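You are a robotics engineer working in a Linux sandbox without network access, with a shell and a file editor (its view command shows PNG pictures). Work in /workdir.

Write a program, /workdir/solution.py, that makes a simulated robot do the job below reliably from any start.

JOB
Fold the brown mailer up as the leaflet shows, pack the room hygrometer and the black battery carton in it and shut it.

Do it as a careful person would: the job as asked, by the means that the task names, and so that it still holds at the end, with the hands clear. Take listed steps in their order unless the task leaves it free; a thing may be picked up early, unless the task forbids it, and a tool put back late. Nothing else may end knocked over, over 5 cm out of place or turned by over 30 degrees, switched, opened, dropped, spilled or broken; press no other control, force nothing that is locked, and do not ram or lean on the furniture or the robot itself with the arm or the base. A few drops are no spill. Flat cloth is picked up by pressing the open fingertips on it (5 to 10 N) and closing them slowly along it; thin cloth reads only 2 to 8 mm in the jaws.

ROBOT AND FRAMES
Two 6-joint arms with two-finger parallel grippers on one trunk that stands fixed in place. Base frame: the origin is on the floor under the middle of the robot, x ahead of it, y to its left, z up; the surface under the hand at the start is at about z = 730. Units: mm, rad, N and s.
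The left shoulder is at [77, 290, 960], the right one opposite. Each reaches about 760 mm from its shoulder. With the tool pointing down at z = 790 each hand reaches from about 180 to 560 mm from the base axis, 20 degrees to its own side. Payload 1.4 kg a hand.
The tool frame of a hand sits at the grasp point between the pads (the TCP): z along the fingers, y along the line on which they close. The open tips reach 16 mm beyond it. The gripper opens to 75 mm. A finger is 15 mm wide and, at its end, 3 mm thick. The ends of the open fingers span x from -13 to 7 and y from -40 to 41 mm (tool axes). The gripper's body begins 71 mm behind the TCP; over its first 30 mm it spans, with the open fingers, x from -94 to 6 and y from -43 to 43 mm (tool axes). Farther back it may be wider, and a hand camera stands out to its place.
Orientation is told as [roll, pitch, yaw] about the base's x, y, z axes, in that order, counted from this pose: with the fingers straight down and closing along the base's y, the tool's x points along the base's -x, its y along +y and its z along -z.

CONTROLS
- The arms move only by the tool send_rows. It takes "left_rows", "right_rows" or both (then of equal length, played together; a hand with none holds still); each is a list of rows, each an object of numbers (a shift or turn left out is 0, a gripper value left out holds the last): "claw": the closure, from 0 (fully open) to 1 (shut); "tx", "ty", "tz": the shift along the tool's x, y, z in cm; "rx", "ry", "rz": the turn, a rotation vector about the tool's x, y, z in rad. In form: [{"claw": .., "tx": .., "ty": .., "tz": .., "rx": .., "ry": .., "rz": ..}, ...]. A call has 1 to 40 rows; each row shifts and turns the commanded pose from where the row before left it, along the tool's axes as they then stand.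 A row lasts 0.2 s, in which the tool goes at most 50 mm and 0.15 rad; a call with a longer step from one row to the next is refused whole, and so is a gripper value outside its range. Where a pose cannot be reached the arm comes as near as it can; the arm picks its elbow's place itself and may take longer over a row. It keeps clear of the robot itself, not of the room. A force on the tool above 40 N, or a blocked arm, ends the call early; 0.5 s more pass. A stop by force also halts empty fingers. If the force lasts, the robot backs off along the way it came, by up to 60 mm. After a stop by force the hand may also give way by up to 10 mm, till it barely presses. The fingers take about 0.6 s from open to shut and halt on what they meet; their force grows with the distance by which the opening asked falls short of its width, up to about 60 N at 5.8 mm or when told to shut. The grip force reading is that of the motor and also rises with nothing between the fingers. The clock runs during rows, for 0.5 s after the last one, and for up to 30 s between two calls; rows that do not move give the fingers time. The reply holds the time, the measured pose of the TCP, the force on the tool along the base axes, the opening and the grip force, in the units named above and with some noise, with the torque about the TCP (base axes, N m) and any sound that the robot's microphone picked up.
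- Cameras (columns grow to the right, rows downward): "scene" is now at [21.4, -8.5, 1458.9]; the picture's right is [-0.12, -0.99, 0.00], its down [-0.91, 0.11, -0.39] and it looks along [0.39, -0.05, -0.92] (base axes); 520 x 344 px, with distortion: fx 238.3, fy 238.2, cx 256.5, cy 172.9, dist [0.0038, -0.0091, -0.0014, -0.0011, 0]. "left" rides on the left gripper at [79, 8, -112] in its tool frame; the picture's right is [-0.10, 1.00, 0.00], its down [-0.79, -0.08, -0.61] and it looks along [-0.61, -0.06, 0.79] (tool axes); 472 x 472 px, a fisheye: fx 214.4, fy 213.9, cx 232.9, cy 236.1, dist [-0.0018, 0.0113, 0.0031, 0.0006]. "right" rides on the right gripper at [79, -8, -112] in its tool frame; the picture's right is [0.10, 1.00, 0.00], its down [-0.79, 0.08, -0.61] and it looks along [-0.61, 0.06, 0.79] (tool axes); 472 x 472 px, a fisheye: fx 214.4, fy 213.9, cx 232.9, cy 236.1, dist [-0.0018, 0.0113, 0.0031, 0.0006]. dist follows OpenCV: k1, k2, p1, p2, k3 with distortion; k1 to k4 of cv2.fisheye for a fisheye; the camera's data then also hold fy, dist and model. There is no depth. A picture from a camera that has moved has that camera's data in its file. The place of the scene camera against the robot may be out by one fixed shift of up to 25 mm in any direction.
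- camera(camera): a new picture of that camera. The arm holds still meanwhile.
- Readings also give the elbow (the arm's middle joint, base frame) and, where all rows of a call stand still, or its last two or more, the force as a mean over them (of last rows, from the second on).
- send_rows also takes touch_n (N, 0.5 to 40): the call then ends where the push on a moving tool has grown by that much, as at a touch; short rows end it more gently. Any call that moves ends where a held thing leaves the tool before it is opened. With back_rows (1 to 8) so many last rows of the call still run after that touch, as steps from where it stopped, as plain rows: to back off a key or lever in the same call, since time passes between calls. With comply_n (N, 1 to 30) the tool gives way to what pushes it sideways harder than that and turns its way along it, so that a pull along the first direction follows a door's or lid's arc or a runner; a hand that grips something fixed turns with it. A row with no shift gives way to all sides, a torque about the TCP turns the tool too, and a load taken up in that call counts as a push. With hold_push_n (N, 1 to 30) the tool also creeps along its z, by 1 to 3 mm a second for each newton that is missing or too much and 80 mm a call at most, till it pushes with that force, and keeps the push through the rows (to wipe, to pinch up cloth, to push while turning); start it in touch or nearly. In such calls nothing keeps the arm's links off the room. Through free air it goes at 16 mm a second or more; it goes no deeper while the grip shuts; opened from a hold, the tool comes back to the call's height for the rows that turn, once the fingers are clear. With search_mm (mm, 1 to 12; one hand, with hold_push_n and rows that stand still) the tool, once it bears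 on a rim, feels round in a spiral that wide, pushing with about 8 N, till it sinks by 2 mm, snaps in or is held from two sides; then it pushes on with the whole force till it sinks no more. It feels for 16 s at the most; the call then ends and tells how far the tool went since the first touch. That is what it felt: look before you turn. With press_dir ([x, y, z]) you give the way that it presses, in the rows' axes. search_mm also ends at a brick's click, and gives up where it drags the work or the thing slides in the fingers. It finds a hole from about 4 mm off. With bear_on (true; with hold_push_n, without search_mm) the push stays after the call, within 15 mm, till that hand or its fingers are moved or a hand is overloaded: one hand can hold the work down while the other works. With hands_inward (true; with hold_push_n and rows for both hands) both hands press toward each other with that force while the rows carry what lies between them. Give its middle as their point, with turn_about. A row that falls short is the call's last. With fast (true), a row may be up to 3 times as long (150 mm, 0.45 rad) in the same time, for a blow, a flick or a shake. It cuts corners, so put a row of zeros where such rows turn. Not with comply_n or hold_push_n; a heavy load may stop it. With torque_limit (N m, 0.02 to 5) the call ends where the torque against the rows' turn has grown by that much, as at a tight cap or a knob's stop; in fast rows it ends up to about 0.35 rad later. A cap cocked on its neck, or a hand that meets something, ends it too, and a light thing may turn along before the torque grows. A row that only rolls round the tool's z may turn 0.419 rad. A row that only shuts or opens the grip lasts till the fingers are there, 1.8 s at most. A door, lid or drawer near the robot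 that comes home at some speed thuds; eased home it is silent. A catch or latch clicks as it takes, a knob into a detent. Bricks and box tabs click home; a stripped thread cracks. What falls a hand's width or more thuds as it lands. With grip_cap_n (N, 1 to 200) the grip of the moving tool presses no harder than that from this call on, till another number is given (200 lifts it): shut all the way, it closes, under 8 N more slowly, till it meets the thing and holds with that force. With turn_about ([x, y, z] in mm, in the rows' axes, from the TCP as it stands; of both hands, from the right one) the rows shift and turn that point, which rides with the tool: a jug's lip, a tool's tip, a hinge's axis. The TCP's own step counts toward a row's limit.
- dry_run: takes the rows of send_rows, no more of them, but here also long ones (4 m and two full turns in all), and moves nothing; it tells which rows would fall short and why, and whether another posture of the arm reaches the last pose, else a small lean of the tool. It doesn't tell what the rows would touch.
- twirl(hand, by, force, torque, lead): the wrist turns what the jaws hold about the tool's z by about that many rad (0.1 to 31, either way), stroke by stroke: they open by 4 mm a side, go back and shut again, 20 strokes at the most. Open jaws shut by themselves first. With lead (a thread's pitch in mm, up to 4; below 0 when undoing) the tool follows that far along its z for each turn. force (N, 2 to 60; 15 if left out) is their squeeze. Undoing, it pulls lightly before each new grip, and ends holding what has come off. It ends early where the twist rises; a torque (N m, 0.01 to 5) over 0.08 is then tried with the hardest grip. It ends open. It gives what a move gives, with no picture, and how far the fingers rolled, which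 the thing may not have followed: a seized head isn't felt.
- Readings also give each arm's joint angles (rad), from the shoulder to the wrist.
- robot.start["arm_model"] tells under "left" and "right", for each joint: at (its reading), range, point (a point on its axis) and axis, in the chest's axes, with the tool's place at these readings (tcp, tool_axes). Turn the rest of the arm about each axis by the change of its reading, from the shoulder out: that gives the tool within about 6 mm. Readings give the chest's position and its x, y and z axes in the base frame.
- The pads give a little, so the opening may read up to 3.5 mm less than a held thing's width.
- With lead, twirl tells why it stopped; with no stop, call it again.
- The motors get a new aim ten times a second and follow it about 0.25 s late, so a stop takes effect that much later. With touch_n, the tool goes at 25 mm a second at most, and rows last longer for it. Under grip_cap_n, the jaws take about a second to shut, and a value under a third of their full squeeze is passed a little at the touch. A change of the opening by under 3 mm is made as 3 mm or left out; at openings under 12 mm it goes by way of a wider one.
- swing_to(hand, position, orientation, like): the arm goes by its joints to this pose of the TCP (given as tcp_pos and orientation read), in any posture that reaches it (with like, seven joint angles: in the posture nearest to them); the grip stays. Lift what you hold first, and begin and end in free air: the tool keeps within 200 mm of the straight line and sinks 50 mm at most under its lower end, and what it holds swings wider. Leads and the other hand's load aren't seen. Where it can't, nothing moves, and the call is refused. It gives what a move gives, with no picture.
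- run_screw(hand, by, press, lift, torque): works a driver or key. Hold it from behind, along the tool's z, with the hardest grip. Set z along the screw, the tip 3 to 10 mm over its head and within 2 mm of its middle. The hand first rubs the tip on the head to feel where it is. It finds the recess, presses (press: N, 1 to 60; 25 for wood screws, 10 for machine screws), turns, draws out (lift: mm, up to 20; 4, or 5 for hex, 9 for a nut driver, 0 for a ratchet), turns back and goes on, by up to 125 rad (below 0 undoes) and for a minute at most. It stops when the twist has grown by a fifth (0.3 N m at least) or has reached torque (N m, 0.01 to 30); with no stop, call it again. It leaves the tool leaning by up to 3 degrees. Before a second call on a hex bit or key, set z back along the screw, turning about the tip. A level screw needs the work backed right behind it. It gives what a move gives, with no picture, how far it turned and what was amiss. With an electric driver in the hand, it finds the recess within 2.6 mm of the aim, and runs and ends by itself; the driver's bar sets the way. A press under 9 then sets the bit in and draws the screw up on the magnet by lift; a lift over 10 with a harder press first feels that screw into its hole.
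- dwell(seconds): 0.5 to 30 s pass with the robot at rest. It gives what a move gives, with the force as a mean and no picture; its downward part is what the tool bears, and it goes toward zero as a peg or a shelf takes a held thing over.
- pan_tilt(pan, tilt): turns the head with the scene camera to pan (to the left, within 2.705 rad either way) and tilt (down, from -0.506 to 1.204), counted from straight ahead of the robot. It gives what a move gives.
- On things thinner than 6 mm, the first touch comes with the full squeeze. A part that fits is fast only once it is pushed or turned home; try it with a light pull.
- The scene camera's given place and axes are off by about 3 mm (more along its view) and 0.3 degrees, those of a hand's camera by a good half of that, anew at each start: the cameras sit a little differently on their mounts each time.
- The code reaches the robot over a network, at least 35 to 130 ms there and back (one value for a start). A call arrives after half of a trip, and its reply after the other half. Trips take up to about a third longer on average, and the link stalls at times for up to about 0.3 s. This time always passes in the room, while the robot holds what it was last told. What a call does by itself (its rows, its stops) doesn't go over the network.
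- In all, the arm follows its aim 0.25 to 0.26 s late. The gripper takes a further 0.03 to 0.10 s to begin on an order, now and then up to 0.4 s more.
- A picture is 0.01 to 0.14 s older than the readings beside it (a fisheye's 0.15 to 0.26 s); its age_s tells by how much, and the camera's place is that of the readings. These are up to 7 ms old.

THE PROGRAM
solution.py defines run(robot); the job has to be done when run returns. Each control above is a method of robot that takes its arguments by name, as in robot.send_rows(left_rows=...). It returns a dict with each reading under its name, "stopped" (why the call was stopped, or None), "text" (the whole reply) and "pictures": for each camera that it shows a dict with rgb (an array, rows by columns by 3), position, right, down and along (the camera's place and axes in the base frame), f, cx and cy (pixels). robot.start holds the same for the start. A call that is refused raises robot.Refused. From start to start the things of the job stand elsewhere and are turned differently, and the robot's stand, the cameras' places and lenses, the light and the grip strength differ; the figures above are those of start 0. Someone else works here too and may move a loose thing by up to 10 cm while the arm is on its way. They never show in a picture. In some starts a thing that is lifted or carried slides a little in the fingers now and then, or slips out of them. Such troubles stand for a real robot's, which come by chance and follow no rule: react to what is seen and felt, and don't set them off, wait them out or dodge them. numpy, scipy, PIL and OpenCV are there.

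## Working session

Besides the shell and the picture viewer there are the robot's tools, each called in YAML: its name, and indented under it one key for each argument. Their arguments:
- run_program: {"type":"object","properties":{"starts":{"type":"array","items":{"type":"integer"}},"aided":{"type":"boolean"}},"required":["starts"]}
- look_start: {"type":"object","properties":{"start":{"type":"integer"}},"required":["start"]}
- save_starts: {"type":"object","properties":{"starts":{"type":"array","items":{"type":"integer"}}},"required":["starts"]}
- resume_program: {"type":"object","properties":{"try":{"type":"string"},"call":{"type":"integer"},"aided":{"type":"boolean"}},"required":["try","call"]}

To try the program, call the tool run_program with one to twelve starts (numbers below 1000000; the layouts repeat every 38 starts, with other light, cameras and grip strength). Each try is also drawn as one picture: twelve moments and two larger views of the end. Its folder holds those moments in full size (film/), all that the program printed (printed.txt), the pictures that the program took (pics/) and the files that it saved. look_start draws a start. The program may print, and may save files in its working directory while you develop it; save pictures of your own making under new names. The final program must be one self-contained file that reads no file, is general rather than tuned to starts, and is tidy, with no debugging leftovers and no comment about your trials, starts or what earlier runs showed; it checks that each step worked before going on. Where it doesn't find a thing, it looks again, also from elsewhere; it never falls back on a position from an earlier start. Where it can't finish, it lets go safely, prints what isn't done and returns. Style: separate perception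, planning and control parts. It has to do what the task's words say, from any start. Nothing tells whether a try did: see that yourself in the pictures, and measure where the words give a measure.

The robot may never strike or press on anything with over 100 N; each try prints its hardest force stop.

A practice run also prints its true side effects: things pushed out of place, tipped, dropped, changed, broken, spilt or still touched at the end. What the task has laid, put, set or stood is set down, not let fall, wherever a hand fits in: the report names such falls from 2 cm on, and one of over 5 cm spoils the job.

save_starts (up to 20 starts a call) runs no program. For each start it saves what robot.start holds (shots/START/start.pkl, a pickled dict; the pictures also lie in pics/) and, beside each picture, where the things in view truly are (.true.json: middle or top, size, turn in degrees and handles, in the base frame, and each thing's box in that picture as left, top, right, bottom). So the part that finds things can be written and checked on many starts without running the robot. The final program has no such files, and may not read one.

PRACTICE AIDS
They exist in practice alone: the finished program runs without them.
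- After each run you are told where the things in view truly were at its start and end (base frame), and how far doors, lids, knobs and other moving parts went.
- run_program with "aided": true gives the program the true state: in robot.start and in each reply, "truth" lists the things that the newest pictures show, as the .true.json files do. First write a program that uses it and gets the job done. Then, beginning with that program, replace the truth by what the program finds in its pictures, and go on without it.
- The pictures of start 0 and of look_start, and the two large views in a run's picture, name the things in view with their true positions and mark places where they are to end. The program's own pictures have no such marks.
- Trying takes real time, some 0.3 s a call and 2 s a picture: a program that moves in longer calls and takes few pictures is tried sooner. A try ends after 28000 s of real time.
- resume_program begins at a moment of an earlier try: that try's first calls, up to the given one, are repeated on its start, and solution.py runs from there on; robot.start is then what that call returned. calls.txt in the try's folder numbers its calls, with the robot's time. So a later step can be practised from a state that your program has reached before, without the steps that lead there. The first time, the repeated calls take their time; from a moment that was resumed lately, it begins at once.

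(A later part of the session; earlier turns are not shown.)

```bash
cd /workdir; cat src/d_plan.py
```

```text
from c_find import *

# ============================================================================================
# Planning: hand poses in the box frame, and where on the table the box should lie
# ============================================================================================

OPEN = 75.0
UPRIGHT = 88.0
PINCH_U = 84.0
EAR_LEVER = rad(60)
TIP = vec(1, 0, 16)
NO_FORCE = np.zeros(3)
TRUNK_X, TRUNK_Z = 156.0, (798.0, 857.0)
HAND_BALLS = np.array([(x, side * y, z, radius) for side in (-1, 1) for x, y, z, radius in (
    (0, 37, 1, 18), (0, 46, -27, 17), (-29, 36, -30, 25), (-87, 54, -63, 18), (-56, 43, -57, 29), (0, 52, -58, 21),
    (-81, 33, -94, 12))] + [(96, 2, -122, 14), (93, 20, -102, 4), (84, 2, -137, 11), (94, 20, -126, 12),
                            (-44, 0, -141, 36), (-44, 0, -175, 34)], float)


class Key:
    """A keyframe: the tool's point `tip` at p with these axes, pushing with `force`, the jaws at `gap`.
    What is left out stays. The way there is straight, or by the joints with swing."""

    def __init__(self, p=None, axes=None, force=None, gap=None, tip=None, rows=None, pace=20, swing=False):
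        self.p, self.axes, self.force, self.gap, self.tip = p, axes, force, gap, tip
        self.rows, self.pace, self.swing = rows, pace, swing


def hover(p, axes, tip=TIP):
    """A pose in free air with the jaws open."""
    return Key(p, axes, NO_FORCE, OPEN, tip, swing=True)


def at(hand, u, v, z):
    """A point on this hand's side of the box."""
    return vec(-SIDE[hand] * u, v, z)


def sided(hand, yaw, out=0.0, lean_v=0.0):
    """Like tool, mirrored for the left hand; out leans the hand away from the middle of the box."""
    return tool(-SIDE[hand] * yaw, SIDE[hand] * out, lean_v)


def finger(axes, gap, toward, x=5):
    """The end of the finger that lies toward a direction, as a point of the tool."""
    return vec(x, np.sign(axes[:, 1] @ toward) * gap / 2, 16)


def turned(p, axes, pivot, rotation, force=None):
    return Key(pivot + rotation @ (p - pivot), rotation @ axes, force)


def push_on(name, folds, angle, u, v):
    """The point behind a panel at this fold angle where a fingertip pushes it, and the push's way."""
    folds = {**folds, name: angle}
    return on_panel(name, folds, u, v, -4.5), panel_frames(folds)[0][INDEX[name]][:, 2]


def front_point(u, height, angle, off=0.0):
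    return on_panel("F", {"F": angle}, u, -HALF_WIDTH - height, off)


def pinch_axes(hand, lean, out=30):
    """The jaws across the front wall's free edge, leaning toward the lid."""
    return about(-X, lean) @ sided(hand, 90, out)


def front_grip(hand, v=-HALF_WIDTH, z=28):
    return Key(at(hand, 72, v, z), sided(hand, 90, 28), tip=TIP)


def front_press_key(hand, v, lean, gap, force=NO_FORCE, back=0):
    """The jaws across the front wall, with the inner fingertip on the bottom at v."""
    axes = pinch_axes(hand, lean, 15)
    return Key(at(hand, 70, v, CARD) + back * about(-X, lean) @ UP, axes, force, gap, finger(axes, gap + 6, Y, 6), rows=3)


def front_ear_key(hand, folds, angle, force=0.0, height=22):
    p, way = push_on(hand[0] + "fe", folds, angle, *at(hand, EAR_U + 45, -HALF_WIDTH - height, 0)[:2])
    return Key(p, sided(hand, np.interp(angle, (0, 180), (-55, 90)), 22), force * way, tip=TIP)


def back_ear_key(hand, folds, angle, force=0.0):
    p, way = push_on(hand[0] + "be", folds, angle, *at(hand, EAR_U + 40, HALF_WIDTH + 25, 0)[:2])
    return Key(p, sided(hand, 0, np.interp(angle, (90, 170), (48, 25))), force * way, tip=TIP)


def back_ear_grip(hand, folds, lean):
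    p = on_panel(hand[0] + "be", folds, *at(hand, EAR_U + 42, HALF_WIDTH + 24, 0)[:2])
    return Key(p, sided(hand, 0, -3, lean), tip=vec(-2, 0, 6))


def side_view(hand):
    """A pose from which the hand's camera looks along the front and the back wall."""
    return hover(at(hand, 160, -20, 120), sided(hand, 90, 28))


def wall_grip(hand, v=-8.0, z=14.0):
    return Key(at(hand, 104.5, v, z), sided(hand, 0, 0, 21), tip=TIP)


def rolled_folds(hand, angle):
    """The three creases of a side wall when its inner wall has turned by this angle."""
    outer, top = np.interp(angle, (0, 50, 104), (0, 36, 90)), np.interp(angle, (0, 50, 104, 195, 270), (0, 7, 7, 95, 90))
    return {hand[0] + "o": outer, hand[0] + "t": top, hand[0] + "i": angle - outer - top}


def roll_key(hand, angle):
    """The inner finger rolls the side wall over the ears; in the end the outer finger backs it."""
    folds, name = rolled_folds(hand, angle), hand[0] + "i"
    p, way = on_panel(name, folds, *at(hand, 226, -8, 0)[:2], -1.4), panel_frames(folds)[0][INDEX[name]][:, 2]
    gap, out = np.interp(angle, (50, 110), (0, 64)), 45
    if angle >= 170:
        span = at(hand, 110, -8, 18) - p
        gap, out = min(OPEN, norm(span)), deg(np.arctan2(-span[2], abs(span[0]))) * np.interp(angle, (235, 265), (1, 0))
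    force = np.interp(angle, (0, 100, 125, 180, 240), (1, 2, 4, 5, 0))
    return Key(p, sided(hand, 0, out, 21), force * way, gap, vec(0, -SIDE[hand] * gap / 2, 16), rows=3)


def set_down_key(hand, out, z, length=70):
    """The hand over the place in the box for an item of this length."""
    return Key(at(hand, 76 - length / 2, -7, z), sided(hand, 90, out, 6), tip=TIP)


def lid_grip(hand, folds):
    return Key(on_panel("L", folds, *at(hand, 72, 241, 0)[:2]), sided(hand, 90, 45), tip=TIP)


def wing_key(hand, folds, angle, force=0.0):
    p, way = push_on(hand[0] + "w", folds, angle, *at(hand, WING_U + 42, 214, 0)[:2])
    axes = sided(hand, np.interp(angle, (0, 60, 170), (70, 60, 0)), np.interp(angle, (0, 90, 170), (45, 40, 15)),
                 np.interp(angle, (60, 160), (0, 48)))
    return Key(p, axes, force * way, tip=TIP)


def wing_grip(hand, folds):
    """The jaws on the low rim of a folded wing, where they are clear of the tuck flap."""
    name = hand[0] + "w"
    return Key(on_panel(name, {**folds, name: 90}, *at(hand, WING_U + 32, 172, 0)[:2]), sided(hand, 0, 0, 70), tip=TIP)


def wing_hover(hand, folds, aside=0):
    key = wing_grip(hand, folds)
    return hover(key.p - 44 * key.axes[:, 2] + at(hand, aside, 0, 12), key.axes)


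def tuck_point(lid, tuck, u, out, off=-CARD / 2):
    """A point on the tuck flap, so far out from its crease; the lid's angle counts from upright."""
    return on_panel("T", {"B": 90, "L": lid, "T": tuck}, u, HALF_WIDTH + WALL + LID + out, off)


def crease_key(hand, lid, tuck, gap=0.0):
    """The tuck flap in the jaws, turned about its crease."""
    p = tuck_point(lid, tuck, -60 * SIDE[hand], 30, 0)
    return Key(p, about(X, lid + tuck) @ sided(hand, 90, 48), gap=gap, tip=vec(5, 0, 16))


def wedge_key(hand, lid, tuck, lean, slack=0.0, force=0.0):
    """One fingertip on the tuck flap; the other is `slack` behind the lid."""
    upright, p = sided(hand, 90, np.interp(lid, (20, 70), (45, 25))), tuck_point(lid, tuck, 0, 40)
    across, behind = about(X, lean) @ Y, about(X, lid) @ Y
    gap = min(OPEN, (tuck_point(lid, 0, 0, 0) - p) @ behind / (across @ behind) + slack)
    return Key(p, about(X, lean) @ upright, -force * UP, gap, finger(upright, gap, -Y), rows=2)


def outline_points(names, step=15):
    """Points along the outlines of these panels as they lie flat."""
    outlines = [np.array(PANELS[name][1], float) for name in names]
    return np.concatenate([np.linspace(a, b, int(norm(b - a) / step) + 2)
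                           for outline in outlines for a, b in zip(outline, np.roll(outline, 1, 0))])


def placed(points, place):
    return points @ flat_turn(place[2]).T + place[:2]


BLANK = outline_points(NAMES)
SIDE_WALLS = outline_points(["base", "lo", "li", "ro", "ri"])
BOX_AND_WINGS = np.r_[outline_points(["base"]), [(-152, HALF_WIDTH), (152, HALF_WIDTH)]]


def hand_balls(hand, tcp, axes):
    return tcp + HAND_BALLS[:, :3] @ (axes * vec(1, SIDE[hand], 1)).T, HAND_BALLS[:, 3]


def trunk_gap(hand, tcp, axes):
    """How much nearer to the trunk the robot would let its hand come, and the way away from it."""
    centres, radii = hand_balls(hand, tcp, axes)
    away = (centres - np.clip(centres, (0, 0, TRUNK_Z[0]), (TRUNK_X, 0, TRUNK_Z[1]))) * vec(1, 0, 1)
    depth = np.minimum(TRUNK_X - centres[:, 0], TRUNK_Z[1] - centres[:, 2]) * ~away.any(1)
    gaps = norm(away, axis=1) - depth - radii
    return gaps.min(), unit(away[gaps.argmin()] + 1e-3 * X)


def ease(belief, place, hand, key):
    """How far a pose is from the arm's limits and from the trunk, in mm, with the box at this place."""
    box = about(UP, place[2])
    axes = box @ key.axes
    tcp = vec(*place[:2], TABLE_Z) + box @ key.p - axes @ key.tip
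    q = solve_joints(hand, tcp, axes)
    q = None if q is None else belief.joints_for(hand, tcp, axes, q)
    if q is None:
        return -100.0
    return min(200 * joint_margin(q, belief.limits(hand)), trunk_gap(hand, *chain(hand, q)[:2])[0])


class Needs:
    """What a step asks of the box's place: poses within easy reach, room around the footprint,
    and the table under the points that are pressed on."""

    def __init__(self, poses, footprint, pressed, room=20.0, skew=45):
        self.poses, self.footprint, self.pressed, self.room = poses, footprint, np.array(pressed, float), room
        self.yaws = range(-90 - skew, -89 + skew, 5)

    def table_cost(self, table, place, least_room=-np.inf):
        room = max(table.room(placed(self.footprint, place)).min(), least_room)
        overhang = table.edge + 12 - placed(self.pressed, place)[:, 0].min()
        return 12 * max(0, 1 - room / self.room) + 1.5 * max(0, 4 - room) + 2 * max(0, overhang)

    def reach_cost(self, belief, place):
        least = min(ease(belief, place, hand, key) for hand, key in self.poses)
        return 0.6 * max(0, 30 - least) + 3 * max(0, 10 - least)

    def cost_here(self, table, belief):
        """The flat blank fits where it lies already, however tightly."""
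        least_room = 12 if self.footprint is BLANK else -np.inf
        return self.table_cost(table, belief.place, least_room) + self.reach_cost(belief, belief.place)

    def best_place(self, table, belief):
        """The cost and the place (x, y, yaw) of the best choice; near and square places are preferred."""
        here, choices = belief.place, []
        for place in (vec(x, y, yaw) for x in range(280, 450, 10) for y in range(-140, 141, 20) for yaw in self.yaws):
            effort = 0.02 * norm(place[:2] - here[:2]) + 0.04 * abs(wrapped(place[2] - here[2])) + 0.1 * abs(place[2] + 90)
            choices.append((effort + self.table_cost(table, place), place))
        best = np.inf, here
        for cost, place in sorted(choices, key=lambda choice: choice[0]):
            if cost >= best[0]:
                break
            best = min(best, (cost + self.reach_cost(belief, place), place), key=lambda choice: choice[0])
        return best


def strokes_toward(table, here, goal, most):
    """The cheapest ends for one drag that turns the blank by so many degrees at most, with their costs."""
    spin = wrapped(goal[2] - here[2])
    share = min(1, most / max(abs(spin), 1))
    end = here + share * vec(*(goal - here)[:2], spin)

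    def cost(shift):
        rooms = [table.room(placed(BLANK, here + t * (end + shift - here))).min() for t in (0.25, 0.5, 0.75, 1)]
        return 0.05 * norm(shift) + sum(max(0, 15 - room) for room in rooms) + (share < 1) * (4 + 0.15 * (45 - most))

    shifts = [vec(x, y, 0) for x in range(-60, 61, 20) for y in range(-80, 81, 20)] if share < 1 else [np.zeros(3)]
    return sorted(((cost(shift), end + shift) for shift in shifts), key=lambda stroke: stroke[0])[:8]


class Nook:
    """A corner in the flat blank's rim: a fingertip's spot on the table, the way in, and the degrees
    by which a push may stray from that way."""

    def __init__(self, u, v, way, stray):
        self.spot, self.way, self.stray = vec(u, v, 0), unit(vec(*way, 0)), stray

    def miss(self, other):
        return max(0, deg(np.arccos(self.way @ unit(other.spot - self.spot))) - self.stray + 10)


NOOKS = [Nook(0, -128, (0, 1), 45)] + [nook for s in (-1, 1) for nook in (
    Nook(174 * s, -70, (-s, 1), 45), Nook(174 * s, 70, (-s, -1), 45), Nook(128 * s, 137, (-s, -0.35), 70),
    Nook(101 * s, 258, (-s, -0.7), 35))]


def drag_grips(belief, table, end):
    """For each hand a nook and its axes, so that the two can take the blank between them to the end place.
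    Fingers that point away from the robot would dig in as they go."""
    places = belief.place, end
    square = about(UP, -90 - places[0][2] - wrapped(end[2] - places[0][2]) / 2)

    def option(hand, nook):
        spots, choices = np.array([placed(nook.spot[:2] - 10 * nook.way[:2], place) for place in places]), []
        for lean in (-10, -2, 6, 14):
            axes = square @ sided(hand, 45, 4, lean)
            least = min(ease(belief, place, hand, Key(nook.spot + z * UP, axes, tip=TIP)) for place in places for z in (0, 70))
            merit = min(least, table.room(spots).min(), spots[:, 0].min() - table.edge, 30) - 0.5 * (lean + 10)
            choices.append((merit, nook, axes, spots))
        return max(choices, key=lambda choice: choice[0])

    def merit(left, right):
        apart = (left[3] - right[3])[:, 1].min() - 190
        return min(left[0], right[0], apart / 2) - 0.5 * max(left[1].miss(right[1]), right[1].miss(left[1]))

    nooks = [nook for nook in NOOKS if nook.spot[1] > 0 or belief.folds["F"] < 5]
    lefts, rights = ([option(hand, nook) for nook in nooks] for hand in SIDE)
    pair = max(((left, right) for left in lefts for right in rights if left[1] is not right[1]), key=lambda pair: merit(*pair))
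    return merit(*pair), {hand: choice[1:3] for hand, choice in zip(SIDE, pair)}


def next_drag(belief, table, goal):
    """The grips and the end place of the next drag toward a goal: a long one if the hands are at ease in it."""
    strokes = [stroke for most in (45, 30, 15) for stroke in strokes_toward(table, belief.place, goal, most)]
    best = np.inf, None, None
    for cost, end in sorted(strokes, key=lambda stroke: stroke[0]):
        if cost < best[0]:
            merit, grips = drag_grips(belief, table, end)
            best = min(best, (cost + 0.5 * max(0, 20 - merit), grips, end), key=lambda choice: choice[0])
    return best[1:]


def slide_keys(belief, place, p, axes, push=NO_FORCE, friction=0.0):
    """Takes a hand along with the box to a place, keeping up its push and overcoming its friction."""
    shift, spin = belief.axes.T @ vec(*(place - belief.place)[:2], 0), wrapped(place[2] - belief.place[2])
    shares = np.linspace(0, 1, int(max(norm(shift) / 10, abs(spin) / 3)) + 2)
    turns = [about(UP, spin * share) for share in shares]
    path = [rotation @ p + shift * share for rotation, share in zip(turns, shares)]
    return [Key(b, rotation @ axes, rotation @ push + friction * unit(b - a), rows=1)
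            for rotation, a, b in zip(turns[1:], path, path[1:])]


BASE_CORNERS = [(u, v) for u in (-HALF_LENGTH, HALF_LENGTH) for v in (-HALF_WIDTH, HALF_WIDTH)]
EARS_IN = dict(lfe=90, rfe=90, lbe=90, rbe=90)


def pinch_needs(hand):
    start, end = pinch_axes(hand, -4), pinch_axes(hand, 36)
    poses = [Key(at(hand, PINCH_U, -140, z), start, tip=finger(start, OPEN, -Y, 6)) for z in (0, 30)]
    poses += [Key(front_point(PINCH_U * -SIDE[hand], 51, 130), end, tip=TIP), front_grip(hand, -76, 60),
              front_press_key(hand, -26, 38, 56)]
    return Needs([(hand, key) for key in poses], BLANK, [at(hand, PINCH_U, -144, 0)[:2]])


def ear_needs(hand):
    poses = [(OTHER[hand], front_grip(OTHER[hand], -76, 60)), (hand, front_ear_key(hand, {"F": 90}, -20)),
             (hand, back_ear_key(hand, {}, 25)), (hand, back_ear_key(hand, {}, 168))]
    return Needs(poses, BLANK, BASE_CORNERS)


def raise_needs():
    poses = []
    for hand in SIDE:
        grip = back_ear_grip(hand, EARS_IN, 4)
        raised = turned(grip.p, grip.axes, HALF_WIDTH * Y, about(X, 42))
        poses += [(hand, grip), (hand, Key(raised.p, raised.axes, tip=grip.tip))]
    return Needs(poses, BLANK, BASE_CORNERS)


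def roll_needs():
    poses = [(hand, key) for hand in SIDE for key in (wall_grip(hand), *(roll_key(hand, a) for a in (20, 120, 200)))]
    return Needs(poses, np.r_[SIDE_WALLS, [(-90, 220), (90, 220)]], BASE_CORNERS, skew=10)


def shut_needs():
    folds = {"B": 90}
    poses = [(hand, key) for hand in SIDE for key in (
        wall_grip(hand), set_down_key(hand, 10, 100), lid_grip(hand, folds), wing_key(hand, folds, -25), wing_key(hand, folds, 170))]
    poses += [("left", wing_hover("left", folds)), ("right", crease_key("right", 2, 76)),
              ("right", wedge_key("right", 0, 30, 0, OPEN)), ("right", wedge_key("right", 75, 120, 49))]
    return Needs(poses, BOX_AND_WINGS, BASE_CORNERS, room=80.0, skew=10)


def grasp_axes(hand, yaw, out):
    return about(UP, yaw + 90 * SIDE[hand]) @ sided(hand, 90, out)


def grasp_choice(belief, hand, item, spot):
    """For an item at spot (u, v, yaw): the tool's turn against it, its outward lean and the width gripped."""
    choices = []
    for spin in (0, 90, 180, 270):
        width = item.size[spin % 180 // 90]
        for out in (10, 0, 20, 30) if width < OPEN - 12 else ():
            axes = grasp_axes(hand, spot[2] + spin, out)
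            keys = [Key(vec(*spot[:2], z), axes, tip=TIP) for z in (0, 70)]
            least = min(ease(belief, belief.place, hand, key) for key in keys)
            centres, radii = hand_balls(hand, keys[0].p - axes @ TIP, axes)
            room = (norm(centres[:, None, :2] - BOX_AND_WINGS[-2:], axis=2) - radii[:, None]).min()
            choices.append((min(least, 40) + min(room, 25) - 0.4 * abs(out - 10) - 0.8 * width, spin, out, width))
    return max(choices)[1:]


def lies_inside(item, spot):
    """Whether an item at spot (u, v, yaw) lies in the box, clear of where the wings and the tuck flap go."""
    corners = placed(np.array([(a, b) for a in (-0.5, 0.5) for b in (-0.5, 0.5)]) * item.size[:2], spot)
    return bool((np.abs(corners - vec(0, 6)) < vec(92, 64)).all())
```

```bash
cd /workdir; cat src/e_control.py src/g_job.py
```

```text
from d_plan import *

# ============================================================================================
# Control: keyframes in the box frame, played on soft joints
# ============================================================================================

JOINT_STIFFNESS = vec(78, 75, 75, 15, 13, 10)
PARKED = {hand: vec(270, 480 * side, 970) for hand, side in SIDE.items()}


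class Trouble(Exception):
    """A step did not go as planned."""


def joint_play(points):
    """The dead band of each joint; the shoulder's grows with the lever of the arm's weight."""
    return vec(0.003, 0.003 + norm((points[4] - points[1])[:2]) / 22000, 0.012, 0.011, 0.010, 0.010)


class Arm:
    """What one arm has been told. Its command leads the wanted joint angles by the bend that the
    wanted force causes and by the friction's dead band, and it keeps off the trunk."""

    def __init__(self, hand, reply):
        self.hand, self.gap, self.tip = hand, OPEN, TIP
        self.restart(*read_pose(reply, hand))

    def restart(self, p, axes):
        self.command = p, axes
        self.q = self.wanted = self.loaded = solve_joints(self.hand, p, axes)
        self.drift, self.bias, self.force = np.zeros(6), np.zeros(6), NO_FORCE

    def lead(self, q, force, tip):
        p, axes, points, joints = chain(self.hand, q)
        loaded = q + self.bias + np.cross(joints, p + axes @ tip - points) @ force / 1000 / JOINT_STIFFNESS
        self.drift = np.clip(self.drift + (loaded - self.loaded) / 0.002, -1, 1)
        self.wanted, self.loaded, self.force, self.tip = q, loaded, force, tip
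        p, axes = chain(self.hand, np.clip(loaded + self.drift * joint_play(points), JOINT_LOW + 0.01, JOINT_HIGH - 0.01))[:2]
        for _ in range(3):
            gap, away = trunk_gap(self.hand, p, axes)
            p = p + away * max(0, 3 - gap)
        return p, axes

    def rows_needed(self, p, axes):
        return max(norm(p - self.command[0]) / 49, norm(rotvec_of(self.command[1].T @ axes)) / 0.147)

    def rows_to(self, p, axes, gap, count):
        start, start_axes = self.command
        spin, rows = rotvec_of(start_axes.T @ axes) / count, []
        for k in range(count):
            shift = (start_axes @ turn(spin * k)).T @ (p - start) / count / 10
            rows.append(dict(zip(("tx", "ty", "tz", "rx", "ry", "rz", "claw"), map(float, [*shift, *spin, np.clip(1 - gap / OPEN, 0, 1)]))))
        self.command, self.gap = (p, axes), gap
        return rows


class Rig:
    """The robot, with what is believed about it and about the box."""

    def __init__(self, robot):
        self.robot, self.reply, self.belief = robot, robot.start, Belief()
        self.arms = {hand: Arm(hand, robot.start) for hand in SIDE}
        self.clicks, self.strength, self.overview, self.first_place = 0, 0.0, None, None
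        self.laden, self.ear_creep = None, 3.0

    def in_box(self, hand, q, tip):
        p, axes = self.belief.true_pose(hand, q)
        return self.belief.axes.T @ (p + axes @ tip - self.belief.origin), self.belief.axes.T @ axes

    def where(self, hand, tip=None):
        arm = self.arms[hand]
        return self.in_box(hand, arm.q, arm.tip if tip is None else tip)

    def aim(self, hand, tip=None):
        arm = self.arms[hand]
        return self.in_box(hand, arm.wanted, arm.tip if tip is None else tip)

    def gap(self, hand):
        return self.reply[hand + "_finger_gap"]

    def height(self, hand):
        return self.reply[hand + "_tcp_pos"][2]

    def squeeze(self, hand):
        return self.reply[hand + "_finger_force"]

    def force(self, hand):
        """The force that the hand has been told to push with."""
        return self.belief.axes.T @ self.arms[hand].force

    def torque(self, hand):
        return self.belief.axes.T @ self.reply[hand + "_wrist_torque"]

    def joints(self, hand, p, axes, tip=TIP):
        axes = self.belief.axes @ axes
        return self.belief.joints_for(hand, self.belief.origin + self.belief.axes @ p - axes @ tip, axes,
                                      self.arms[hand].wanted)

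    def joints_near(self, hand, p, axes, tip, q):
        """Joint angles within the limits and off the trunk that bring the tip to p, with the tool a little tilted."""
        def miss(q):
            there, turned_axes = self.in_box(hand, q, tip)
            crowding = max(0, 5 - trunk_gap(hand, *chain(hand, q)[:2])[0])
            return np.r_[there - p, 30 * rotvec_of(axes.T @ turned_axes), crowding]

        low, high = self.belief.limits(hand) + vec(0.02, -0.02)[:, None]
        best = least_squares(miss, np.clip(q, low, high), bounds=(low, high), max_nfev=25)
        if norm(best.fun[:3]) > 4 or norm(best.fun[3:6]) > 30 * rad(20):
            raise Trouble(f"the {hand} hand cannot reach far enough")
        return best.x

    def reaches(self, hand, key, margin=0.04):
        tip = self.arms[hand].tip if key.tip is None else key.tip
        return bool(joint_margin(self.joints(hand, key.p, key.axes, tip), self.belief.limits(hand)) > margin)

    def plan(self, hand, keys):
        """One state of the arm for each row: joints, force, tip and gap."""
        arm, states = self.arms[hand], []
        q, force, tip, gap = arm.wanted, arm.force, arm.tip, arm.gap

        def reach(p, axes):
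            joints = self.joints(hand, p, axes, tip)
            if joint_margin(joints, self.belief.limits(hand)) > 0.02 and trunk_gap(hand, *chain(hand, joints)[:2])[0] > 0:
                return joints
            return self.joints_near(hand, p, axes, tip, q if joints is None else joints)

        for key in keys:
            tip = tip if key.tip is None else vec(*key.tip)
            p, axes = self.in_box(hand, q, tip)
            shift = np.zeros(3) if key.p is None else vec(*key.p) - p
            spin = np.zeros(3) if key.axes is None else rotvec_of(axes.T @ key.axes)
            push = np.zeros(3) if key.force is None else self.belief.axes @ vec(*key.force) - force
            widen = 0 if key.gap is None else key.gap - gap
            stride = reach(p + shift, axes @ turn(spin)) - q
            count = key.rows or int(np.ceil(max(0.1, norm(shift) / (35 if key.swing else key.pace), norm(spin) / 0.12,
                                                norm(push) / 5, np.abs(stride).max() / 0.12)))
            for t in np.arange(1, count + 1) / count:
                joints = q + stride * t if key.swing else reach(p + shift * t, axes @ turn(spin * t))
                states.append((joints, force + push * t, tip, gap + widen * t))
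            q, force, gap = q + stride, force + push, gap + widen
        return states

    def play(self, keys, rest=1, carrying=False, **options):
        """Plays keyframes for one or both hands, then rests for some rows. Card that slides in the
        jaws ends a call early, and so does a jolt. Unless something is being carried, the rest is then
        played on; after a stop by force only once, and only if the hands are still on their way."""
        plans = {hand: self.plan(hand, keys[hand]) for hand in keys}
        swinging = [hand for hand in keys if any(key.swing for key in keys[hand])]
        for hand in swinging:
            self.arms[hand].bias, self.belief.residue[hand] = np.zeros(6), np.zeros(6)
        k, length, least, jolts = 0, max(map(len, plans.values())) + rest, 1, int(not swinging)
        while k < length:
            rows, played = {hand: [] for hand in plans}, []
            while k < length and len(played) < 32:
                states = {hand: plan[min(k, len(plan) - 1)] for hand, plan in plans.items()}
                goals = {hand: self.arms[hand].lead(*states[hand][:3]) for hand in plans}
                count = int(np.ceil(max(least, *(self.arms[hand].rows_needed(*goals[hand]) for hand in plans))))
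                for hand in plans:
                    rows[hand] += self.arms[hand].rows_to(*goals[hand], states[hand][3], count)
                k, least = k + 1, 1
                played += [k] * count
            stop = self.send(rows, options)
            if not stop:
                continue
            for hand, arm in self.arms.items():
                if hand in keys or self.reply["stopped"]:
                    arm.command = read_pose(self.reply, hand)
            row = re.search(r"row (\d+)", stop)
            k = min(played[min(int(row[1]), len(played)) - 1] if row else k, length - 1)
            astray = max(norm(chain(hand, plan[min(k, len(plan) - 1)][0])[0] - self.arms[hand].command[0])
                         for hand, plan in plans.items())
            slid = "left the tool" in stop
            if carrying or not (slid or row and jolts and astray < 20):
                for hand in keys:
                    self.arms[hand].restart(*read_pose(self.reply, hand))
                raise Trouble(stop)
            least, jolts, options = 4, jolts - (not slid), {}
            plans = {hand: plans.get(hand) or self.plan(hand, [Key()]) for hand in SIDE}

    def send(self, rows, options):
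        """Returns why the rows were cut short, if they were."""
        self.read(self.robot.send_rows(**{hand + "_rows": rows[hand] for hand in rows}, **options))
        return self.reply["stopped"] or ("a pose was out of reach" if "out of reach" in self.reply["text"] else None)

    def read(self, reply):
        self.reply = reply
        self.clicks += len(re.findall(r"heard:.*click", reply["text"]))
        self.strength = max(self.strength, *map(self.squeeze, SIDE))
        for hand, arm in self.arms.items():
            q = solve_joints(hand, *read_pose(reply, hand))
            arm.q = arm.wanted if q is None else q

    def move(self, hand, *keys, **options):
        self.play({hand: keys}, **options)

    def trim(self, hand, *keys, **options):
        """Moves on from rest in free air, making up for what the arm now lags."""
        arm = self.arms[hand]
        arm.bias = arm.bias + 0.7 * np.clip(arm.wanted - arm.q, -0.02, 0.02)
        self.move(hand, *(keys or [Key()]), **options)

    def follow(self, hand, key, **options):
        """Like trim, under load: it also makes up for what the load bends the arm."""
        arm = self.arms[hand]
        arm.bias = np.clip(arm.bias + 0.8 * (arm.wanted - arm.q), -0.16, 0.16)
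        self.move(hand, key, **options)

    def park(self, *hands):
        """Swings hands out to the sides, where they hide nothing and are in nobody's way."""
        box, keys = self.belief.axes, {}
        for hand in hands:
            p, axes = self.aim(hand, TIP)
            aside = Key(at(hand, 250, min(p[1], -10), max(p[2], 110)), axes, tip=TIP)
            keys[hand] = [hover(box.T @ (PARKED[hand] - self.belief.origin), box.T @ TOOL_DOWN)]
            if self.belief.folds["B"] > 30 and abs(p[0]) < 250 and self.reaches(hand, aside):
                keys[hand].insert(0, aside)
        self.play(keys)

    def home(self, hand):
        """Parks a hand by the robot's own swing, which also tells where its command stands."""
        self.read(self.robot.swing_to(hand=hand, position=PARKED[hand].tolist(), orientation=[0, 0, 0]))
        self.arms[hand].restart(*(read_pose(self.reply, hand) if self.reply["stopped"] else (PARKED[hand], TOOL_DOWN)))

    def picture(self, name):
        return self.robot.camera(camera=name)["pictures"][name]

    def view(self, name, picture):
        if name not in SIDE:
            return View(picture)
        tcp, axes = read_pose(self.reply, name)
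        mount = self.belief.mount
        if mount[name] is None and self.gap(name) > OPEN - 0.6:
            mount[name] = mount_offset(picture, tcp, axes)
        return View(picture, tcp, 0.0 if mount[name] is None else axes @ mount[name])

    def look(self, name, guesses=({},), picture=None, places=None):
        """Updates the belief from a picture, trying each guess at the folds and at the box's place."""
        view = self.view(name, picture or self.picture(name))
        q = self.arms[name].q if name in SIDE else None
        noise = 0.3 if q is None else 1 + norm(self.arms[name].force) / 10
        return self.belief.update(name, view, q, noise, guesses, places or [self.belief.place])

    def see(self, hand, guesses=({},)):
        """Looks with a hand's camera; where the box is not as believed, searches ever farther."""
        picture = self.picture(hand)
        if self.look(hand, guesses, picture):
            return
        self.belief.disturb(12, 4)
        if not self.look(hand, guesses, picture):
            self.search(guesses)
            self.look(hand, guesses, picture)

    def search(self, guesses=({},)):
        """Finds the box again with the scene camera."""
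        picture, here = self.picture("scene"), self.belief.place
        self.belief.disturb(20, 7)
        around = [here + vec(x, y, yaw) for x in range(-100, 101, 50) for y in range(-100, 101, 50) for yaw in (-15, 0, 15)]
        if not (self.look("scene", guesses, picture) or self.look("scene", guesses[:1], picture, around)):
            raise Trouble("the mailer was not found")

    def approach(self, hand, key, *before, guesses=({},)):
        """Swings to a pose in free air and looks from there; follows the box if it has been moved."""
        for _ in range(3):
            self.move(hand, *before, key)
            self.see(hand, guesses)
            if norm(self.where(hand)[0] - key.p) < 20:
                return
            before = ()

    def top_view(self, name, picture, corner, cell, shape):
        if name in SIDE:
            view, error = self.view(name, picture), self.belief.arm_error(name, self.arms[name].q)
        else:
            view, error = View(picture), self.belief.mean[self.belief.ERROR[name]]
        return TopView(view.placed(vec(0, 0, 0, *error)), view.rgb, corner, cell, shape)

    def table(self):
        top = self.top_view("scene", self.overview, *WHOLE_TABLE)
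        return Table(top, placed(BLANK, self.first_place))
from f_steps import *

# ============================================================================================
# The job: its stages, their checks and the way back from trouble
# ============================================================================================


class Job:
    def __init__(self, rig):
        self.rig, self.done = rig, []
        self.first_hand, self.wall_hand = "left", None

    @property
    def folds(self):
        return self.rig.belief.folds

    def better_place(self, needs, slack=5.0):
        """Where the box should go for the next step; None if it lies well enough."""
        table, belief = self.rig.table(), self.rig.belief
        cost, place = needs.best_place(table, belief)
        return place if needs.cost_here(table, belief) > cost + slack else None

    def shift(self, needs, *holders):
        for _ in range(3):
            place = self.better_place(needs)
            if place is None:
                return
            if len(holders) == 1:
                self.rig.park(OTHER[holders[0]])
            carry(self.rig, holders, place)

    def lay_out(self, hand, slack=5.0):
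        """Drags the blank to where this hand can work on the front wall."""
        for _ in range(8):
            place = self.better_place(pinch_needs(hand), slack)
            if place is None:
                break
            drag(self.rig, *next_drag(self.rig.belief, self.rig.table(), place))
        self.rig.park(OTHER[hand])

    def survey(self):
        rig = self.rig
        rig.park(*SIDE)
        for tilt in (1.1, 0.95, 1.2):
            rig.robot.pan_tilt(pan=0, tilt=tilt)
            rig.overview = rig.picture("scene")
            guesses = blank_guesses(rig.top_view("scene", rig.overview, *WHOLE_TABLE))
            rig.belief.move_to(guesses[0], 25, 4)
            if rig.look("scene", picture=rig.overview, places=guesses):
                rig.first_place = rig.belief.place
                return
        raise Trouble("the mailer was not found")

    def raise_front(self):
        rig = self.rig
        costs = {hand: pinch_needs(hand).best_place(rig.table(), rig.belief)[0] for hand in SIDE}
        hand = self.first_hand = min(costs, key=costs.get)
        for _ in range(6):
            self.lay_out(hand)
            if pinch_front(rig, hand) > 55:
                return
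        raise Trouble("the front wall does not stay up")

    def set_front(self):
        if self.folds["F"] < 55:
            self.raise_front()
        for least in (77, 75, 72):
            self.lay_out(self.first_hand, 25)
            if press_front(self.rig, self.first_hand) > least:
                return
        raise Trouble("the front wall does not stay up")

    def fold_ears(self, hand, last):
        rig, holder = self.rig, OTHER[hand]
        rig.park(hand)
        hold_front(rig, holder)
        self.shift(ear_needs(hand), holder)
        for name, fold in (("fe", fold_front_ear), ("be", fold_back_ear)):
            if not any(self.folds[hand[0] + name] > 78 or fold(rig, hand) > 78 for _ in range(3)):
                raise Trouble("an ear does not stay folded")
        self.shift(raise_needs() if last else ear_needs(holder), holder)
        leave_front(rig, holder)

    def first_ears(self):
        self.fold_ears(OTHER[self.first_hand], False)

    def second_ears(self):
        self.fold_ears(self.first_hand, True)

    def first_wall(self):
        rig, hand = self.rig, OTHER[self.first_hand]
        rig.park(OTHER[hand])
        hold_back_ear(rig, hand)
        turn_back(rig, hand)
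        while self.folds["B"] < self.folds["F"] - 3:
            hand = OTHER[hand]
            hold_back_ear(rig, hand)
            self.shift(roll_needs(), hand, OTHER[hand])
            let_go(rig, OTHER[hand])
            turn_back(rig, hand)
        clamp_height = clamp_ears(rig, OTHER[hand])
        roll_wall(rig, hand)
        seat_wall(rig, hand, clamp_height)
        self.wall_hand = hand
        leave_wall(rig, hand)
        let_go(rig, OTHER[hand], 100)

    def second_wall(self):
        rig, hand = self.rig, OTHER[self.wall_hand]
        hold_wall(rig, self.wall_hand)
        self.shift(roll_needs(), self.wall_hand)
        roll_wall(rig, hand)
        seat_wall(rig, hand)
        leave_wall(rig, hand)
        self.shift(shut_needs(), self.wall_hand)
        leave_wall(rig, self.wall_hand)

    def pack(self, item):
        rig = self.rig
        for _ in range(5):
            rig.park(*SIDE)
            rig.search()
            spot = find_item(rig, item)
            target = in_box_frame(rig.belief, spot)
            hand = "left" if target[0] < 0 else "right"
            if lies_inside(item, target):
                return
            if abs(target[0]) < HALF_LENGTH and abs(target[1]) < HALF_WIDTH:
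                nudge(rig, hand, item, target)
            else:
                put_in(rig, hand, item, pick(rig, hand, item, spot))
        raise Trouble(f"the {item.name} does not lie in the box")

    def pack_hygrometer(self):
        self.pack(HYGROMETER)

    def pack_carton(self):
        self.pack(CARTON)

    def fold_wings(self):
        rig = self.rig
        rig.park(*SIDE)
        for hand in ("right", "left"):
            hold_lid(rig, OTHER[hand])
            if not any(self.folds[hand[0] + "w"] > 80 or fold_wing(rig, hand) > 80 for _ in range(3)):
                raise Trouble("a wing does not stay folded")
            let_go(rig, OTHER[hand], 80)
            rig.park("left")

    def shut(self):
        rig = self.rig
        hold_wing(rig, "left")
        crease_tuck(rig, "right")
        wedge_tuck(rig, "right")
        leave_wing(rig, "left")
        if close_lid(rig, "right") < 79:
            raise Trouble("the lid does not stay shut")
        rig.park(*SIDE)

    STAGES = [
        (survey, "finding the mailer", []),
        (raise_front, "raising the front wall", ["F"]),
        (set_front, "setting the front wall upright", ["F"]),
        (first_ears, "folding the ears of one side", ["F", "lfe", "lbe", "rfe", "rbe"]),
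        (second_ears, "folding the ears of the other side", ["F", "lfe", "lbe", "rfe", "rbe"]),
        (first_wall, "rolling one side wall", ["B", "lo", "ro"]),
        (second_wall, "rolling the other side wall", ["lo", "ro"]),
        (pack_hygrometer, "packing the hygrometer", ["L"]),
        (pack_carton, "packing the battery carton", ["L"]),
        (fold_wings, "folding the lid's wings", ["L", "lw", "rw"]),
        (shut, "shutting the lid", ["L", "T"]),
    ]

    def attempt(self, stage, title, unsure):
        """Runs a stage; after trouble the hands draw back and it starts again from what is then seen."""
        for again in range(4):
            try:
                if again and unsure:
                    take_stock(self.rig, unsure)
                stage(self)
                return True
            except (Trouble, self.rig.robot.Refused) as trouble:
                self.report(f"Trouble in {title}: {trouble}")
            for hand in sorted(SIDE, key=lambda hand: self.rig.gap(hand) < 12 and self.rig.squeeze(hand) > 20):
                withdraw(self.rig, hand)
        return False

    report = staticmethod(print)

    def run(self):
        for stage, title, unsure in self.STAGES:
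            if title not in self.done:
                if not self.attempt(stage, title, unsure):
                    break
                self.done.append(title)
        undone = [title for _, title, _ in self.STAGES if title not in self.done]
        self.report("Not done: " + "; ".join(undone) if undone else "The mailer is folded, packed and shut.")


def run(robot):
    Job(Rig(robot)).run()
```

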